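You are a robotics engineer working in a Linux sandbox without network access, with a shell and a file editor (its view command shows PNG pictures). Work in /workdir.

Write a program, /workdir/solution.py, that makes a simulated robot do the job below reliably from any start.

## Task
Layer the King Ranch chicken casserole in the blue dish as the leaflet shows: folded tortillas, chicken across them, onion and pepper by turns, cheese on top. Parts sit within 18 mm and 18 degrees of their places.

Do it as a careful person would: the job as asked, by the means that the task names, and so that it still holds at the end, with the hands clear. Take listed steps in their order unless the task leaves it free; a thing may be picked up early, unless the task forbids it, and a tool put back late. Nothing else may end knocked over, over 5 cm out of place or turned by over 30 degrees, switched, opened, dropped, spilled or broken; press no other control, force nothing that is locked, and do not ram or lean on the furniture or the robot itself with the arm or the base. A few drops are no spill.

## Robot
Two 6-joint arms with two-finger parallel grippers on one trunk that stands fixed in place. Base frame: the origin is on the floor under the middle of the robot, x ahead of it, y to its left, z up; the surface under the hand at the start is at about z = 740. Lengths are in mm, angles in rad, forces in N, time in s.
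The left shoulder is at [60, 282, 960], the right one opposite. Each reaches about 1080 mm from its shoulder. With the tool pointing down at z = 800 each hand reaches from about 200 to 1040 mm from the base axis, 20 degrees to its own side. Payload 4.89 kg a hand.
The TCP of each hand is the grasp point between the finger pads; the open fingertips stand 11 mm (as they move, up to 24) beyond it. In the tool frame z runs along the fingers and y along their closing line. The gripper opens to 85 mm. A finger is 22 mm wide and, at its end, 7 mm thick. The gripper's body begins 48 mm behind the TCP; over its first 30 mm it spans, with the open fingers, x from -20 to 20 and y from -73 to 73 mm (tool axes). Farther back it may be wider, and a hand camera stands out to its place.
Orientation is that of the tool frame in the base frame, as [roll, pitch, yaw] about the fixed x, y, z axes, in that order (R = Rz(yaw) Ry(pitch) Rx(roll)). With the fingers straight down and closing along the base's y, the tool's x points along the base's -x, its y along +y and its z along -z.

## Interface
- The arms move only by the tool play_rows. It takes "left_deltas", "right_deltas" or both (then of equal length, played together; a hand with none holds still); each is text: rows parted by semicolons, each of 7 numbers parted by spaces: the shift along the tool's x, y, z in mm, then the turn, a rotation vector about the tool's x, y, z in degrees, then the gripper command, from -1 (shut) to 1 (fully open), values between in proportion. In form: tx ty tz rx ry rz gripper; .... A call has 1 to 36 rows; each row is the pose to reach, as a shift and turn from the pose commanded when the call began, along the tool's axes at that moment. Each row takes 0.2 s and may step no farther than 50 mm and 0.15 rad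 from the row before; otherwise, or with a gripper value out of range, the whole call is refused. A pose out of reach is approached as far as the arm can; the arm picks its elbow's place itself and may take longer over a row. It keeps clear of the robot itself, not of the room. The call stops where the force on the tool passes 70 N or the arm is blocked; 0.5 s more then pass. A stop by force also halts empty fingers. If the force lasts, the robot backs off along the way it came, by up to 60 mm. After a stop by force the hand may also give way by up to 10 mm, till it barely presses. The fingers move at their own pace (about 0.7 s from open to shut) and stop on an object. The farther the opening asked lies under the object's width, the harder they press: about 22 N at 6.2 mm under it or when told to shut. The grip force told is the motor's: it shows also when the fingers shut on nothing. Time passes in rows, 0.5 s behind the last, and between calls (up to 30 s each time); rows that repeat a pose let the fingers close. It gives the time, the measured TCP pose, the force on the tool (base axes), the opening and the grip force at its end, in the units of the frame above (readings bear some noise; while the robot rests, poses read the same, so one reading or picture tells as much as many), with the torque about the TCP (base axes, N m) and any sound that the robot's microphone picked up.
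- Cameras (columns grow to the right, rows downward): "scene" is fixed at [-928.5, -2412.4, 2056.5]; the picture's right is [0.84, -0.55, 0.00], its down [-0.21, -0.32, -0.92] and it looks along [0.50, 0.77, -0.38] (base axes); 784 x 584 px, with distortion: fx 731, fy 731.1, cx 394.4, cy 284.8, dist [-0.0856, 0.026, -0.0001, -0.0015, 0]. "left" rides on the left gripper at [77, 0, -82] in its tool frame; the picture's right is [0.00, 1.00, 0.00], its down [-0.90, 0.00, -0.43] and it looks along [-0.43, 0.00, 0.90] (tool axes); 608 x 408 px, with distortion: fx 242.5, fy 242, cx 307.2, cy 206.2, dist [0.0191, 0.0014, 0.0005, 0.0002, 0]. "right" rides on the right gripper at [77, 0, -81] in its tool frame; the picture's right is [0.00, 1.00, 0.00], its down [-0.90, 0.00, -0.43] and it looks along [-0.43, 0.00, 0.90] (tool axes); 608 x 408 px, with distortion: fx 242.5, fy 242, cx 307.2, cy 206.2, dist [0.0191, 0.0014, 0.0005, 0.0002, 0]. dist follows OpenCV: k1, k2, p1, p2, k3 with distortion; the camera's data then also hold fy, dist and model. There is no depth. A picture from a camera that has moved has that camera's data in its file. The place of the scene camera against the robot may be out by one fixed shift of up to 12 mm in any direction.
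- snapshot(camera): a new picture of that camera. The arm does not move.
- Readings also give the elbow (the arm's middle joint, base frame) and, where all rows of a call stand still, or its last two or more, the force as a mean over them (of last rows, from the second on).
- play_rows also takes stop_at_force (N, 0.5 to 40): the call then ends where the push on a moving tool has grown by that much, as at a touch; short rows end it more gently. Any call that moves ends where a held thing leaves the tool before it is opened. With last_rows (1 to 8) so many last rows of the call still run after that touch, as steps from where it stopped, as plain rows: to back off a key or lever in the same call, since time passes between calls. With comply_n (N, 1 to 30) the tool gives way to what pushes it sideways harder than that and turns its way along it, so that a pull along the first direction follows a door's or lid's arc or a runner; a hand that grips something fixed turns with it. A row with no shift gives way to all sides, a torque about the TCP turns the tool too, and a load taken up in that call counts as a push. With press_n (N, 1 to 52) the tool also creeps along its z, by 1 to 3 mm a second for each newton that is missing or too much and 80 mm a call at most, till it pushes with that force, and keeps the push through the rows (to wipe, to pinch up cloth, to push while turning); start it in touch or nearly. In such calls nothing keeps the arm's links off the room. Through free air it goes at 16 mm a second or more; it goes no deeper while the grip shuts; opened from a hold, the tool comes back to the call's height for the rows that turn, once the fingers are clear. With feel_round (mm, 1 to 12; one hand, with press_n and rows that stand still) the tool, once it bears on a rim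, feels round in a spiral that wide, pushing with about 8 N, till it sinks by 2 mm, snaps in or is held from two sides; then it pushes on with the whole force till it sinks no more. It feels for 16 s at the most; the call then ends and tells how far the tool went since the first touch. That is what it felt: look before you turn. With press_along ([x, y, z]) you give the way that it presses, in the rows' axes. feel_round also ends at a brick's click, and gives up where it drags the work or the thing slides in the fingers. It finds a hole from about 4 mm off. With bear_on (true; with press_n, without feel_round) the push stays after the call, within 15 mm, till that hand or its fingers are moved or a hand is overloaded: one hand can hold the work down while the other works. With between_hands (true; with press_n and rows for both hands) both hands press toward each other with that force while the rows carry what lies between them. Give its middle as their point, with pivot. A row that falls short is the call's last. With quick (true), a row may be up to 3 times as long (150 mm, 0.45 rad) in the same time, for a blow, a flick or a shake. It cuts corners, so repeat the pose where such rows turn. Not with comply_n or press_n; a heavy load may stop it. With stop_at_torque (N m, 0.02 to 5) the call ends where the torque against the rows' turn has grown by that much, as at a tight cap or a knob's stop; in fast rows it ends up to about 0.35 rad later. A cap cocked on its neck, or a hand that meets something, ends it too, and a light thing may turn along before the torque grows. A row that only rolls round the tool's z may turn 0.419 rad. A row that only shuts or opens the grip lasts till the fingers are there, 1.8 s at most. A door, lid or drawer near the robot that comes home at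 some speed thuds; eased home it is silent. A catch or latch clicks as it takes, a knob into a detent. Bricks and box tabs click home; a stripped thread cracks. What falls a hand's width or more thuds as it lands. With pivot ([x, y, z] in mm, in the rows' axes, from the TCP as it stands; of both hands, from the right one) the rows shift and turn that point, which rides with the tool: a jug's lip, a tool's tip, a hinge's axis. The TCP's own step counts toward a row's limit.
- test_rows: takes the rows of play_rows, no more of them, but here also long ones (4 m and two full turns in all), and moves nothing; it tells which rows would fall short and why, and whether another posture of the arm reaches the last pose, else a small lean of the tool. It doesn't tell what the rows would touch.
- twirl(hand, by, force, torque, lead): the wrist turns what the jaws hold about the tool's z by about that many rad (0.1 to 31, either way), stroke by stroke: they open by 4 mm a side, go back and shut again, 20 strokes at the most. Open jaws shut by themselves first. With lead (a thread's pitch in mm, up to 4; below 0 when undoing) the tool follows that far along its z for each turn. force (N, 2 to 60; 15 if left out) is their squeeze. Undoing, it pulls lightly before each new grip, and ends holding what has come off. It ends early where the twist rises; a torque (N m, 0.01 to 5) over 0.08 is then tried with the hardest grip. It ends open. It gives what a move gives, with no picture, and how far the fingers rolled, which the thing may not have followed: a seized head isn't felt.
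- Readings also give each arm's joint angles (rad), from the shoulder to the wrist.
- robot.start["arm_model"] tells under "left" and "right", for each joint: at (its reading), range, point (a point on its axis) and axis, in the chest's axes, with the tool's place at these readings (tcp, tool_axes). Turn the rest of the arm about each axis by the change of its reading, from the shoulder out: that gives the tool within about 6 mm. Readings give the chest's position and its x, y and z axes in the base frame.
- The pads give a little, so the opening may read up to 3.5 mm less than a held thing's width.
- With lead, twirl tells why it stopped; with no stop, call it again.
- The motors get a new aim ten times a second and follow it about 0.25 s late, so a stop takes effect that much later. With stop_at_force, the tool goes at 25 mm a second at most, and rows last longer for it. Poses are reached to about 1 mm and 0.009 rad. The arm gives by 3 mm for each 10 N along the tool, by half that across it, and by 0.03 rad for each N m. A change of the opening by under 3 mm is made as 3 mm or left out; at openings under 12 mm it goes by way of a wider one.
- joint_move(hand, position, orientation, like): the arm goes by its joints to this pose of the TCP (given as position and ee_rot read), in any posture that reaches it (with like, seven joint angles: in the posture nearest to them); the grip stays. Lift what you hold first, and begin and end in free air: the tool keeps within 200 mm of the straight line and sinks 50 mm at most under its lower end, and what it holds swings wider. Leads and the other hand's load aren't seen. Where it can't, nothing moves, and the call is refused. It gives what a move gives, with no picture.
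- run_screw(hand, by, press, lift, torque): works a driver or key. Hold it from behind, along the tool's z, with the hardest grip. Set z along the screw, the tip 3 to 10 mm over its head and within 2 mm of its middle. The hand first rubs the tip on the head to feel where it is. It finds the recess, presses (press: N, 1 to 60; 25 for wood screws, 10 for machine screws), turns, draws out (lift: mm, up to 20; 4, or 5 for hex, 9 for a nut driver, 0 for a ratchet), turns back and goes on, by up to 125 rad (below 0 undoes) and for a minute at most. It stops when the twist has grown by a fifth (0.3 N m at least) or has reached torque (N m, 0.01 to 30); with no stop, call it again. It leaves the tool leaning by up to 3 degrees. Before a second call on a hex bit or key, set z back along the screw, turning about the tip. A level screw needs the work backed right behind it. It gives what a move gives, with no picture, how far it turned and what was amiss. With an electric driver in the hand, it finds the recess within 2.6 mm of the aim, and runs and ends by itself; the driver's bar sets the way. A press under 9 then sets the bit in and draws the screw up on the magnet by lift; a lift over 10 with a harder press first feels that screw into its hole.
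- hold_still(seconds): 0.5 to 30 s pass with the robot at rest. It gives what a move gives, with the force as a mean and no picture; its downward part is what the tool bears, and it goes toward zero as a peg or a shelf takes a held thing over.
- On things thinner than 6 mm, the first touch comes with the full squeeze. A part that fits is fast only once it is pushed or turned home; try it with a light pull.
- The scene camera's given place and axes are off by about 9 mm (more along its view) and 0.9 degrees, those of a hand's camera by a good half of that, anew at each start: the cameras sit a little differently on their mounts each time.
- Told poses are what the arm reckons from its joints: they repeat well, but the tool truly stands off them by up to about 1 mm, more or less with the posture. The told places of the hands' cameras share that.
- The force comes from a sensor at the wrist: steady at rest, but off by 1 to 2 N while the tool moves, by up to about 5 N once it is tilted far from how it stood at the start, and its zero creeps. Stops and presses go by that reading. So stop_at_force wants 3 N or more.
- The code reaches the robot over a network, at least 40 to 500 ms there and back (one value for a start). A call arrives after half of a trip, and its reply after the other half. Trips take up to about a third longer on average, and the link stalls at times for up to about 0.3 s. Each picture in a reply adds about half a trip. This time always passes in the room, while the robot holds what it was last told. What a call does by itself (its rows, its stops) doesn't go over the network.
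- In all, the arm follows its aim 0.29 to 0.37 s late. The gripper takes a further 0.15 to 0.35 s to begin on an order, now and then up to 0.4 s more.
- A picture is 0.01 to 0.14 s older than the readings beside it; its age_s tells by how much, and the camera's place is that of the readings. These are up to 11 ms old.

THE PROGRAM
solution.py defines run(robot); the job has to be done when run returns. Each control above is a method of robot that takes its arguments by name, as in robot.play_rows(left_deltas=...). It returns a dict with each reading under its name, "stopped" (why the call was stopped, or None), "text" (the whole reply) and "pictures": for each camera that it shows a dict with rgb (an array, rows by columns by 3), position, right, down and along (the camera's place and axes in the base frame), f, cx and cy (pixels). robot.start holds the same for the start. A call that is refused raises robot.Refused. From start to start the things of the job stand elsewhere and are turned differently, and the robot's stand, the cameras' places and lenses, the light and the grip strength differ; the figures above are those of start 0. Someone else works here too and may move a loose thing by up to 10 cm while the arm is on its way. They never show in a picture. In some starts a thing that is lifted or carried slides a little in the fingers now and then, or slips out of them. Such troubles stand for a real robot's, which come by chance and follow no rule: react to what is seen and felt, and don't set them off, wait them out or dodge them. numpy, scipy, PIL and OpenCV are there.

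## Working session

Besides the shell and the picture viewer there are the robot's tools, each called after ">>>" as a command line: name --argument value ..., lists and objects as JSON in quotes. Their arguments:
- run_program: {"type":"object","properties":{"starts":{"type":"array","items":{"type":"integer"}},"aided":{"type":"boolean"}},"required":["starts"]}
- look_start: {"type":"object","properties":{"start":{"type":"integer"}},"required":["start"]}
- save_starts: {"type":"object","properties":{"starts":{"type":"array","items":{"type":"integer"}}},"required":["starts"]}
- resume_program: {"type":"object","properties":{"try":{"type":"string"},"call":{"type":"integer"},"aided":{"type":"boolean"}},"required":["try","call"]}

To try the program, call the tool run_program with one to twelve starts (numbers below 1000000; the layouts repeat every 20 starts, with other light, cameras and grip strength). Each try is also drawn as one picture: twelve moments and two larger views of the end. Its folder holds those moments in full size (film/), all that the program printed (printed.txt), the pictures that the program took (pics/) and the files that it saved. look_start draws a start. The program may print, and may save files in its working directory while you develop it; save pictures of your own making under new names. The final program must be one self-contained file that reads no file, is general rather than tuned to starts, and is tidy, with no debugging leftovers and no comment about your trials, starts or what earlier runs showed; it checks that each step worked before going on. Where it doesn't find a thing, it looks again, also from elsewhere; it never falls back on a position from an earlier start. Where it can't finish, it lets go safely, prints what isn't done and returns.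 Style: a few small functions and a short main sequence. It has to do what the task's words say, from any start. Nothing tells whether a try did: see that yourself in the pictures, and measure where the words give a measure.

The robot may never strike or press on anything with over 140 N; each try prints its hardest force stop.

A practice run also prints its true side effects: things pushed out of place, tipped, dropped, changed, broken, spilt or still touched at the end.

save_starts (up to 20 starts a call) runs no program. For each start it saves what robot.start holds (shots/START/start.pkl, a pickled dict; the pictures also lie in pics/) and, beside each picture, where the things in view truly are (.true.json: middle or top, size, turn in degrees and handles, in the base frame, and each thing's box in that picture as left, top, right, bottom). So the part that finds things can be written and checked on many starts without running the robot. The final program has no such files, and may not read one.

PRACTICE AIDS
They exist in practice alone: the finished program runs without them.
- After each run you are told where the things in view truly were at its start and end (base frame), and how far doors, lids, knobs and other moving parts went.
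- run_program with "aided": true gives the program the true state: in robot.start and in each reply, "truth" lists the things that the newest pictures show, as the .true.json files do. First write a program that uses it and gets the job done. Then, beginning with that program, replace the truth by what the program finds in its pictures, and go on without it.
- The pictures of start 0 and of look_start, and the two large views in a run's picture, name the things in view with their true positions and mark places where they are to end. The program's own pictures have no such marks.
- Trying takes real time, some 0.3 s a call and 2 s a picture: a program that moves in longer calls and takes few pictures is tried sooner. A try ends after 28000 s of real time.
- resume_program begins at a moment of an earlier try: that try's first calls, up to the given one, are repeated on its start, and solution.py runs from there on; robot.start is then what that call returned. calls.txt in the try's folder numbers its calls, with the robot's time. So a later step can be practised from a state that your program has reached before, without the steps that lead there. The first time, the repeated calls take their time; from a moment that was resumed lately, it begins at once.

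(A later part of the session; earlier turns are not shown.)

>>> run_program --starts '[160,161,162,163,164,165,166,167,168,169]'

```text
start 160: the program ran to its end; ended at 1127 s after 402 calls; force stops 0; side effects: none; picture: runs/042_start160/film.png
truly, at the start (base frame, mm): folded tortilla middle [565.0, 295.0, 761.0], turned -90.0 degrees; folded tortilla middle [565.0, 375.0, 761.0], turned -90.0 degrees; folded tortilla middle [735.0, 295.0, 761.0], turned -90.0 degrees; folded tortilla middle [776.0, 383.0, 761.0], turned 89.0 degrees; chicken piece middle [437.0, -189.0, 749.0], turned 81.0 degrees; chicken piece middle [610.0, -186.0, 763.0], turned -90.0 degrees; chicken piece middle [690.0, -186.0, 763.0], turned -90.0 degrees; chicken piece middle [770.0, -186.0, 763.0], turned -90.0 degrees; half onion slice middle [532.0, -233.0, 761.0], turned 170.0 degrees; half onion slice middle [650.0, -298.0, 761.0], turned -90.0 degrees; half onion slice middle [840.0, -224.0, 757.0], turned 10.0 degrees; green pepper strip middle [564.0, 487.0, 758.0], turned -169.0 degrees; red pepper strip middle [793.0, 493.0, 757.0], turned -52.0 degrees; cheese slice middle [805.0, 185.0, 759.0], turned 30.0 degrees; cheese slice middle [763.0, 74.0, 759.0], turned 180.0 degrees; cheese slice middle [803.0, -53.0, 759.0], turned 107.0 degrees
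truly, at the end (base frame, mm): folded tortilla middle [580.0, 38.0, 769.0], turned -90.0 degrees; folded tortilla middle [581.0, -23.0, 769.0], turned -91.0 degrees; folded tortilla middle [581.0, 162.0, 769.0], turned -91.0 degrees; folded tortilla middle [580.0, 102.0, 769.0], turned -90.0 degrees; chicken piece middle [544.0, 8.0, 785.0], turned 90.0 degrees; chicken piece middle [612.0, 132.0, 785.0], turned -89.0 degrees; chicken piece middle [546.0, 132.0, 785.0], turned -90.0 degrees; chicken piece middle [613.0, 8.0, 785.0], turned -89.0 degrees; half onion slice middle [579.0, 168.0, 801.0], turned -91.0 degrees; half onion slice middle [580.0, -27.0, 801.0], turned -90.0 degrees; half onion slice middle [578.0, 69.0, 801.0], turned -90.0 degrees; green pepper strip middle [580.0, 118.0, 801.0], turned -92.0 degrees; red pepper strip middle [578.0, 22.0, 801.0], turned -89.0 degrees; cheese slice middle [579.0, -17.0, 813.0], turned 91.0 degrees; cheese slice middle [579.0, 161.0, 813.0], turned -90.0 degrees; cheese slice middle [580.0, 70.0, 813.0], turned 90.0 degrees

start 161: the program ran to its end; ended at 1011 s after 412 calls; force stops 0; side effects: none; picture: runs/042_start161/film.png
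truly, at the start (base frame, mm): folded tortilla middle [565.0, 345.0, 761.0], turned -90.0 degrees; folded tortilla middle [565.0, 425.0, 761.0], turned -90.0 degrees; folded tortilla middle [735.0, 345.0, 761.0], turned -90.0 degrees; folded tortilla middle [735.0, 425.0, 761.0], turned -90.0 degrees; chicken piece middle [438.0, -43.0, 749.0], turned 90.0 degrees; chicken piece middle [610.0, -136.0, 763.0], turned -90.0 degrees; chicken piece middle [690.0, -136.0, 763.0], turned -90.0 degrees; chicken piece middle [770.0, -136.0, 763.0], turned -90.0 degrees; half onion slice middle [515.0, -284.0, 761.0], turned 34.0 degrees; half onion slice middle [620.0, -303.0, 756.0], turned 89.0 degrees; half onion slice middle [793.0, -279.0, 761.0], turned 88.0 degrees; green pepper strip middle [478.0, 491.0, 761.0], turned 88.0 degrees; red pepper strip middle [727.0, 547.0, 752.0], turned 4.0 degrees; cheese slice middle [768.0, 242.0, 759.0], turned 173.0 degrees; cheese slice middle [756.0, 127.0, 759.0], turned -11.0 degrees; cheese slice middle [757.0, 39.0, 759.0], turned 87.0 degrees
truly, at the end (base frame, mm): folded tortilla middle [581.0, 87.0, 769.0], turned -91.0 degrees; folded tortilla middle [580.0, 26.0, 769.0], turned -89.0 degrees; folded tortilla middle [581.0, 213.0, 769.0], turned -90.0 degrees; folded tortilla middle [580.0, 151.0, 769.0], turned -91.0 degrees; chicken piece middle [546.0, 59.0, 785.0], turned 90.0 degrees; chicken piece middle [547.0, 182.0, 785.0], turned -90.0 degrees; chicken piece middle [614.0, 58.0, 785.0], turned -89.0 degrees; chicken piece middle [616.0, 182.0, 785.0], turned -90.0 degrees; half onion slice middle [580.0, 22.0, 801.0], turned -91.0 degrees; half onion slice middle [581.0, 121.0, 801.0], turned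 -90.0 degrees; half onion slice middle [582.0, 217.0, 801.0], turned -91.0 degrees; green pepper strip middle [580.0, 168.0, 801.0], turned -90.0 degrees; red pepper strip middle [581.0, 72.0, 801.0], turned -90.0 degrees; cheese slice middle [579.0, 118.0, 813.0], turned 89.0 degrees; cheese slice middle [581.0, 34.0, 813.0], turned -90.0 degrees; cheese slice middle [582.0, 208.0, 813.0], turned 90.0 degrees

start 162: the program ran to its end; ended at 882 s after 394 calls; force stops 0; side effects: none; picture: runs/042_start162/film.png
truly, at the start (base frame, mm): folded tortilla middle [565.0, 245.0, 761.0], turned -90.0 degrees; folded tortilla middle [565.0, 325.0, 761.0], turned -90.0 degrees; folded tortilla middle [735.0, 245.0, 761.0], turned -90.0 degrees; folded tortilla middle [774.0, 399.0, 761.0], turned -177.0 degrees; chicken piece middle [493.0, -265.0, 763.0], turned -10.0 degrees; chicken piece middle [610.0, -236.0, 763.0], turned -90.0 degrees; chicken piece middle [690.0, -236.0, 763.0], turned -90.0 degrees; chicken piece middle [770.0, -236.0, 763.0], turned -90.0 degrees; half onion slice middle [462.0, -397.0, 756.0], turned -137.0 degrees; half onion slice middle [635.0, -375.0, 761.0], turned 69.0 degrees; half onion slice middle [826.0, -385.0, 761.0], turned -72.0 degrees; green pepper strip middle [531.0, 387.0, 761.0], turned 107.0 degrees; red pepper strip middle [650.0, 406.0, 761.0], turned -128.0 degrees; cheese slice middle [787.0, 141.0, 759.0], turned 83.0 degrees; cheese slice middle [806.0, 34.0, 759.0], turned -114.0 degrees; cheese slice middle [745.0, -111.0, 759.0], turned 126.0 degrees
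truly, at the end (base frame, mm): folded tortilla middle [580.0, -13.0, 769.0], turned -90.0 degrees; folded tortilla middle [580.0, 113.0, 769.0], turned -91.0 degrees; folded tortilla middle [581.0, -74.0, 769.0], turned -91.0 degrees; folded tortilla middle [580.0, 52.0, 769.0], turned -90.0 degrees; chicken piece middle [614.0, 82.0, 785.0], turned -89.0 degrees; chicken piece middle [615.0, -40.0, 785.0], turned -89.0 degrees; chicken piece middle [546.0, -41.0, 785.0], turned -90.0 degrees; chicken piece middle [545.0, 82.0, 785.0], turned -90.0 degrees; half onion slice middle [581.0, 18.0, 801.0], turned -90.0 degrees; half onion slice middle [579.0, -77.0, 801.0], turned -89.0 degrees; half onion slice middle [579.0, 117.0, 801.0], turned -90.0 degrees; green pepper strip middle [580.0, 67.0, 801.0], turned -90.0 degrees; red pepper strip middle [579.0, -29.0, 801.0], turned -90.0 degrees; cheese slice middle [580.0, 20.0, 813.0], turned 90.0 degrees; cheese slice middle [580.0, -67.0, 813.0], turned -90.0 degrees; cheese slice middle [579.0, 108.0, 813.0], turned 90.0 degrees

start 163: the program ran to its end; ended at 930 s after 379 calls; force stops 0; side effects: none; picture: runs/042_start163/film.png
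truly, at the start (base frame, mm): folded tortilla middle [615.0, 195.0, 761.0], turned -90.0 degrees; folded tortilla middle [615.0, 275.0, 761.0], turned -90.0 degrees; folded tortilla middle [785.0, 195.0, 761.0], turned -90.0 degrees; folded tortilla middle [861.0, 280.0, 761.0], turned 75.0 degrees; chicken piece middle [533.0, -294.0, 763.0], turned 160.0 degrees; chicken piece middle [660.0, -286.0, 763.0], turned -90.0 degrees; chicken piece middle [740.0, -286.0, 763.0], turned -90.0 degrees; chicken piece middle [859.0, -279.0, 763.0], turned -96.0 degrees; half onion slice middle [558.0, -409.0, 761.0], turned -91.0 degrees; half onion slice middle [694.0, -411.0, 761.0], turned 31.0 degrees; half onion slice middle [839.0, -438.0, 761.0], turned -161.0 degrees; green pepper strip middle [615.0, 345.0, 761.0], turned -90.0 degrees; red pepper strip middle [683.0, 396.0, 747.0], turned -96.0 degrees; cheese slice middle [844.0, 87.0, 759.0], turned -41.0 degrees; cheese slice middle [867.0, -48.0, 759.0], turned -88.0 degrees; cheese slice middle [827.0, -159.0, 759.0], turned 151.0 degrees
truly, at the end (base frame, mm): folded tortilla middle [631.0, -62.0, 769.0], turned -90.0 degrees; folded tortilla middle [630.0, -123.0, 769.0], turned -89.0 degrees; folded tortilla middle [630.0, 62.0, 769.0], turned -90.0 degrees; folded tortilla middle [630.0, 3.0, 769.0], turned -91.0 degrees; chicken piece middle [597.0, -91.0, 785.0], turned 90.0 degrees; chicken piece middle [666.0, -93.0, 785.0], turned -90.0 degrees; chicken piece middle [598.0, 31.0, 785.0], turned -90.0 degrees; chicken piece middle [666.0, 32.0, 785.0], turned -90.0 degrees; half onion slice middle [631.0, -30.0, 801.0], turned -90.0 degrees; half onion slice middle [632.0, 68.0, 801.0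], turned -90.0 degrees; half onion slice middle [631.0, -128.0, 801.0], turned -90.0 degrees; green pepper strip middle [631.0, 18.0, 801.0], turned -90.0 degrees; red pepper strip middle [631.0, -78.0, 801.0], turned -87.0 degrees; cheese slice middle [630.0, -29.0, 813.0], turned -90.0 degrees; cheese slice middle [632.0, -118.0, 813.0], turned -90.0 degrees; cheese slice middle [631.0, 57.0, 813.0], turned 90.0 degrees

start 164: the program ran to its end; ended at 914 s after 373 calls; force stops 0; side effects: none; picture: runs/042_start164/film.png
truly, at the start (base frame, mm): folded tortilla middle [675.0, 310.0, 761.0], turned 92.0 degrees; folded tortilla middle [665.0, 375.0, 761.0], turned -90.0 degrees; folded tortilla middle [835.0, 295.0, 761.0], turned -90.0 degrees; folded tortilla middle [835.0, 375.0, 761.0], turned -90.0 degrees; chicken piece middle [585.0, -153.0, 763.0], turned 158.0 degrees; chicken piece middle [710.0, -186.0, 763.0], turned -90.0 degrees; chicken piece middle [790.0, -186.0, 763.0], turned -90.0 degrees; chicken piece middle [883.0, -176.0, 763.0], turned -109.0 degrees; half onion slice middle [560.0, -342.0, 759.0], turned -68.0 degrees; half onion slice middle [806.0, -334.0, 761.0], turned 162.0 degrees; half onion slice middle [926.0, -292.0, 761.0], turned -71.0 degrees; green pepper strip middle [649.0, 474.0, 761.0], turned -58.0 degrees; red pepper strip middle [842.0, 496.0, 747.0], turned -106.0 degrees; cheese slice middle [865.0, 205.0, 759.0], turned -127.0 degrees; cheese slice middle [837.0, 63.0, 759.0], turned -126.0 degrees; cheese slice middle [845.0, -55.0, 759.0], turned -10.0 degrees
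truly, at the end (base frame, mm): folded tortilla middle [681.0, 37.0, 769.0], turned -90.0 degrees; folded tortilla middle [681.0, 104.0, 769.0], turned -90.0 degrees; folded tortilla middle [680.0, 164.0, 769.0], turned -90.0 degrees; folded tortilla middle [681.0, -23.0, 769.0], turned -90.0 degrees; chicken piece middle [645.0, 7.0, 785.0], turned 90.0 degrees; chicken piece middle [645.0, 132.0, 785.0], turned -90.0 degrees; chicken piece middle [714.0, 8.0, 785.0], turned -90.0 degrees; chicken piece middle [714.0, 132.0, 785.0], turned -90.0 degrees; half onion slice middle [680.0, 69.0, 801.0], turned -90.0 degrees; half onion slice middle [679.0, 166.0, 801.0], turned -90.0 degrees; half onion slice middle [677.0, -33.0, 801.0], turned -93.0 degrees; green pepper strip middle [680.0, 118.0, 801.0], turned -90.0 degrees; red pepper strip middle [682.0, 23.0, 801.0], turned -87.0 degrees; cheese slice middle [680.0, -18.0, 813.0], turned -90.0 degrees; cheese slice middle [680.0, 69.0, 813.0], turned -90.0 degrees; cheese slice middle [681.0, 158.0, 813.0], turned -90.0 degrees

start 165: the program ran to its end; ended at 979 s after 401 calls; force stops 0; side effects: none; picture: runs/042_start165/film.png
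truly, at the start (base frame, mm): folded tortilla middle [565.0, 245.0, 761.0], turned -90.0 degrees; folded tortilla middle [565.0, 325.0, 761.0], turned -90.0 degrees; folded tortilla middle [735.0, 245.0, 761.0], turned -90.0 degrees; folded tortilla middle [840.0, 366.0, 757.0], turned -179.0 degrees; chicken piece middle [530.0, -236.0, 763.0], turned -90.0 degrees; chicken piece middle [607.0, -261.0, 763.0], turned -94.0 degrees; chicken piece middle [690.0, -236.0, 763.0], turned -90.0 degrees; chicken piece middle [770.0, -236.0, 763.0], turned -90.0 degrees; half onion slice middle [450.0, -204.0, 754.0], turned 5.0 degrees; half onion slice middle [654.0, -408.0, 756.0], turned -144.0 degrees; half onion slice middle [791.0, -359.0, 761.0], turned 141.0 degrees; green pepper strip middle [509.0, 414.0, 761.0], turned 169.0 degrees; red pepper strip middle [753.0, 340.0, 761.0], turned -40.0 degrees; cheese slice middle [781.0, 150.0, 759.0], turned -4.0 degrees; cheese slice middle [714.0, 33.0, 759.0], turned 96.0 degrees; cheese slice middle [790.0, -47.0, 759.0], turned -73.0 degrees
truly, at the end (base frame, mm): folded tortilla middle [581.0, 53.0, 769.0], turned -91.0 degrees; folded tortilla middle [580.0, -70.0, 769.0], turned -90.0 degrees; folded tortilla middle [580.0, 115.0, 769.0], turned -91.0 degrees; folded tortilla middle [582.0, -14.0, 769.0], turned -89.0 degrees; chicken piece middle [546.0, -43.0, 785.0], turned -90.0 degrees; chicken piece middle [613.0, -43.0, 785.0], turned -90.0 degrees; chicken piece middle [615.0, 81.0, 785.0], turned -91.0 degrees; chicken piece middle [545.0, 81.0, 785.0], turned -90.0 degrees; half onion slice middle [579.0, 20.0, 801.0], turned -90.0 degrees; half onion slice middle [579.0, -79.0, 801.0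], turned -90.0 degrees; half onion slice middle [579.0, 115.0, 801.0], turned -90.0 degrees; green pepper strip middle [582.0, 69.0, 801.0], turned -89.0 degrees; red pepper strip middle [579.0, -26.0, 801.0], turned -91.0 degrees; cheese slice middle [580.0, -66.0, 813.0], turned 90.0 degrees; cheese slice middle [580.0, 22.0, 813.0], turned 90.0 degrees; cheese slice middle [580.0, 108.0, 813.0], turned -90.0 degrees

start 166: the program ran to its end; ended at 915 s after 383 calls; force stops 0; side effects: none; picture: runs/042_start166/film.png
truly, at the start (base frame, mm): folded tortilla middle [565.0, 195.0, 761.0], turned -90.0 degrees; folded tortilla middle [485.0, 273.0, 761.0], turned 83.0 degrees; folded tortilla middle [735.0, 195.0, 761.0], turned -90.0 degrees; folded tortilla middle [735.0, 275.0, 761.0], turned -90.0 degrees; chicken piece middle [506.0, -301.0, 763.0], turned 28.0 degrees; chicken piece middle [610.0, -286.0, 763.0], turned -90.0 degrees; chicken piece middle [690.0, -286.0, 763.0], turned -90.0 degrees; chicken piece middle [788.0, -324.0, 763.0], turned 152.0 degrees; half onion slice middle [466.0, -451.0, 758.0], turned 17.0 degrees; half onion slice middle [650.0, -398.0, 761.0], turned -90.0 degrees; half onion slice middle [832.0, -449.0, 758.0], turned -8.0 degrees; green pepper strip middle [482.0, 368.0, 761.0], turned 110.0 degrees; red pepper strip middle [700.0, 368.0, 761.0], turned 101.0 degrees; cheese slice middle [763.0, 98.0, 759.0], turned 139.0 degrees; cheese slice middle [819.0, -31.0, 759.0], turned -96.0 degrees; cheese slice middle [788.0, -124.0, 759.0], turned 8.0 degrees
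truly, at the end (base frame, mm): folded tortilla middle [581.0, -62.0, 769.0], turned -90.0 degrees; folded tortilla middle [578.0, 64.0, 769.0], turned -90.0 degrees; folded tortilla middle [580.0, -121.0, 769.0], turned -90.0 degrees; folded tortilla middle [580.0, 2.0, 769.0], turned -90.0 degrees; chicken piece middle [614.0, 33.0, 785.0], turned 90.0 degrees; chicken piece middle [546.0, 31.0, 785.0], turned -90.0 degrees; chicken piece middle [546.0, -92.0, 785.0], turned -90.0 degrees; chicken piece middle [615.0, -92.0, 785.0], turned 91.0 degrees; half onion slice middle [580.0, -30.0, 801.0], turned -89.0 degrees; half onion slice middle [580.0, -127.0, 801.0], turned -91.0 degrees; half onion slice middle [580.0, 68.0, 801.0], turned -90.0 degrees; green pepper strip middle [579.0, 19.0, 801.0], turned -90.0 degrees; red pepper strip middle [579.0, -80.0, 801.0], turned -90.0 degrees; cheese slice middle [581.0, 59.0, 813.0], turned 90.0 degrees; cheese slice middle [581.0, -118.0, 813.0], turned -90.0 degrees; cheese slice middle [579.0, -30.0, 813.0], turned 90.0 degrees

start 167: the program ran to its end; ended at 869 s after 366 calls; force stops 0; side effects: none; picture: runs/042_start167/film.png
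truly, at the start (base frame, mm): folded tortilla middle [494.0, 192.0, 757.0], turned 104.0 degrees; folded tortilla middle [615.0, 275.0, 761.0], turned -90.0 degrees; folded tortilla middle [785.0, 195.0, 761.0], turned -90.0 degrees; folded tortilla middle [785.0, 275.0, 761.0], turned -90.0 degrees; chicken piece middle [580.0, -286.0, 763.0], turned -90.0 degrees; chicken piece middle [660.0, -286.0, 763.0], turned -90.0 degrees; chicken piece middle [729.0, -270.0, 763.0], turned 91.0 degrees; chicken piece middle [854.0, -303.0, 763.0], turned 149.0 degrees; half onion slice middle [589.0, -456.0, 755.0], turned -67.0 degrees; half onion slice middle [700.0, -398.0, 761.0], turned -90.0 degrees; half onion slice middle [834.0, -395.0, 761.0], turned 83.0 degrees; green pepper strip middle [562.0, 342.0, 761.0], turned -68.0 degrees; red pepper strip middle [689.0, 356.0, 761.0], turned 125.0 degrees; cheese slice middle [813.0, 71.0, 759.0], turned -123.0 degrees; cheese slice middle [785.0, -24.0, 759.0], turned -159.0 degrees; cheese slice middle [836.0, -184.0, 759.0], turned 131.0 degrees
truly, at the end (base frame, mm): folded tortilla middle [630.0, 3.0, 769.0], turned -90.0 degrees; folded tortilla middle [631.0, 65.0, 769.0], turned -90.0 degrees; folded tortilla middle [631.0, -61.0, 769.0], turned -90.0 degrees; folded tortilla middle [630.0, -123.0, 769.0], turned -90.0 degrees; chicken piece middle [595.0, 31.0, 785.0], turned -91.0 degrees; chicken piece middle [666.0, -92.0, 785.0], turned -92.0 degrees; chicken piece middle [595.0, -92.0, 785.0], turned 90.0 degrees; chicken piece middle [665.0, 31.0, 785.0], turned 90.0 degrees; half onion slice middle [630.0, -33.0, 801.0], turned -91.0 degrees; half onion slice middle [630.0, 68.0, 801.0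], turned -90.0 degrees; half onion slice middle [629.0, -128.0, 801.0], turned -90.0 degrees; green pepper strip middle [629.0, 19.0, 801.0], turned -90.0 degrees; red pepper strip middle [629.0, -77.0, 801.0], turned -89.0 degrees; cheese slice middle [629.0, -31.0, 813.0], turned -90.0 degrees; cheese slice middle [630.0, -118.0, 813.0], turned -90.0 degrees; cheese slice middle [631.0, 57.0, 813.0], turned 90.0 degrees

start 168: the program ran to its end; ended at 821 s after 367 calls; force stops 0; side effects: none; picture: runs/042_start168/film.png
truly, at the start (base frame, mm): folded tortilla middle [500.0, 299.0, 761.0], turned 84.0 degrees; folded tortilla middle [565.0, 375.0, 761.0], turned -90.0 degrees; folded tortilla middle [735.0, 295.0, 761.0], turned -90.0 degrees; folded tortilla middle [735.0, 375.0, 761.0], turned -90.0 degrees; chicken piece middle [502.0, -203.0, 763.0], turned 158.0 degrees; chicken piece middle [610.0, -186.0, 763.0], turned -90.0 degrees; chicken piece middle [690.0, -186.0, 763.0], turned -90.0 degrees; chicken piece middle [806.0, -221.0, 763.0], turned 25.0 degrees; half onion slice middle [505.0, -334.0, 761.0], turned -72.0 degrees; half onion slice middle [649.0, -324.0, 761.0], turned 174.0 degrees; half onion slice middle [840.0, -340.0, 756.0], turned 173.0 degrees; green pepper strip middle [496.0, 489.0, 758.0], turned -139.0 degrees; red pepper strip middle [764.0, 467.0, 761.0], turned -96.0 degrees; cheese slice middle [785.0, 178.0, 759.0], turned -90.0 degrees; cheese slice middle [785.0, 70.0, 759.0], turned -90.0 degrees; cheese slice middle [717.0, -23.0, 759.0], turned -99.0 degrees
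truly, at the end (base frame, mm): folded tortilla middle [579.0, 103.0, 769.0], turned -91.0 degrees; folded tortilla middle [581.0, 164.0, 769.0], turned -90.0 degrees; folded tortilla middle [580.0, 39.0, 769.0], turned -90.0 degrees; folded tortilla middle [580.0, -22.0, 769.0], turned -90.0 degrees; chicken piece middle [614.0, 7.0, 785.0], turned 89.0 degrees; chicken piece middle [614.0, 131.0, 785.0], turned -90.0 degrees; chicken piece middle [546.0, 9.0, 785.0], turned -90.0 degrees; chicken piece middle [546.0, 132.0, 785.0], turned 90.0 degrees; half onion slice middle [580.0, -28.0, 801.0], turned -90.0 degrees; half onion slice middle [579.0, 167.0, 801.0], turned -90.0 degrees; half onion slice middle [579.0, 71.0, 801.0], turned -90.0 degrees; green pepper strip middle [581.0, 119.0, 801.0], turned -90.0 degrees; red pepper strip middle [579.0, 20.0, 801.0], turned -90.0 degrees; cheese slice middle [579.0, -19.0, 813.0], turned -90.0 degrees; cheese slice middle [579.0, 157.0, 813.0], turned -90.0 degrees; cheese slice middle [581.0, 70.0, 813.0], turned -90.0 degrees

start 169: the program ran to its end; ended at 1148 s after 485 calls; force stops 0; side effects: none; picture: runs/042_start169/film.png
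truly, at the start (base frame, mm): folded tortilla middle [615.0, 195.0, 761.0], turned -90.0 degrees; folded tortilla middle [615.0, 275.0, 761.0], turned -90.0 degrees; folded tortilla middle [818.0, 186.0, 761.0], turned -92.0 degrees; folded tortilla middle [897.0, 321.0, 755.0], turned 0.0 degrees; chicken piece middle [563.0, -257.0, 763.0], turned 160.0 degrees; chicken piece middle [660.0, -286.0, 763.0], turned -90.0 degrees; chicken piece middle [740.0, -286.0, 763.0], turned -90.0 degrees; chicken piece middle [858.0, -279.0, 763.0], turned 111.0 degrees; half onion slice middle [595.0, -447.0, 759.0], turned 29.0 degrees; half onion slice middle [700.0, -426.0, 761.0], turned -21.0 degrees; half onion slice middle [892.0, -431.0, 756.0], turned -18.0 degrees; green pepper strip middle [551.0, 404.0, 752.0], turned -159.0 degrees; red pepper strip middle [778.0, 392.0, 758.0], turned -167.0 degrees; cheese slice middle [771.0, -32.0, 759.0], turned -85.0 degrees; cheese slice middle [769.0, -153.0, 759.0], turned -87.0 degrees; cheese slice middle [835.0, -138.0, 759.0], turned -90.0 degrees
truly, at the end (base frame, mm): folded tortilla middle [631.0, 2.0, 769.0], turned -90.0 degrees; folded tortilla middle [632.0, -122.0, 769.0], turned -90.0 degrees; folded tortilla middle [631.0, 64.0, 769.0], turned -90.0 degrees; folded tortilla middle [629.0, -61.0, 769.0], turned -89.0 degrees; chicken piece middle [596.0, -93.0, 785.0], turned 90.0 degrees; chicken piece middle [667.0, -93.0, 785.0], turned -89.0 degrees; chicken piece middle [596.0, 32.0, 785.0], turned -90.0 degrees; chicken piece middle [664.0, 32.0, 785.0], turned 91.0 degrees; half onion slice middle [631.0, -129.0, 801.0], turned -91.0 degrees; half onion slice middle [630.0, 64.0, 801.0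], turned -89.0 degrees; half onion slice middle [630.0, -30.0, 801.0], turned -89.0 degrees; green pepper strip middle [630.0, 19.0, 801.0], turned -90.0 degrees; red pepper strip middle [632.0, -78.0, 801.0], turned -90.0 degrees; cheese slice middle [630.0, -30.0, 813.0], turned -90.0 degrees; cheese slice middle [630.0, 58.0, 813.0], turned -90.0 degrees; cheese slice middle [629.0, -119.0, 813.0], turned -90.0 degrees
```

```bash
cd /workdir/runs; ls 042_start160; for d in 042_*; do echo "$d: [$(cat $d/printed.txt)]"; done; tail -3 042_start160/calls.txt | cut -c1-200; for d in 042_*; do echo $d $(grep -c -i "left the tool" $d/calls.txt); done
```

```text
calls.txt
film
film.png
pics
printed.txt
solution.py
042_start160: []
042_start161: []
042_start162: []
042_start163: []
042_start164: []
042_start165: []
042_start166: []
042_start167: []
042_start168: []
042_start169: []
400 1120.9 s play_rows
401 1121.5 s snapshot
402 1126.5 s play_rows
042_start160 0
042_start161 0
042_start162 0
042_start163 0
042_start164 0
042_start165 0
042_start166 0
042_start167 0
042_start168 0
042_start169 0
```

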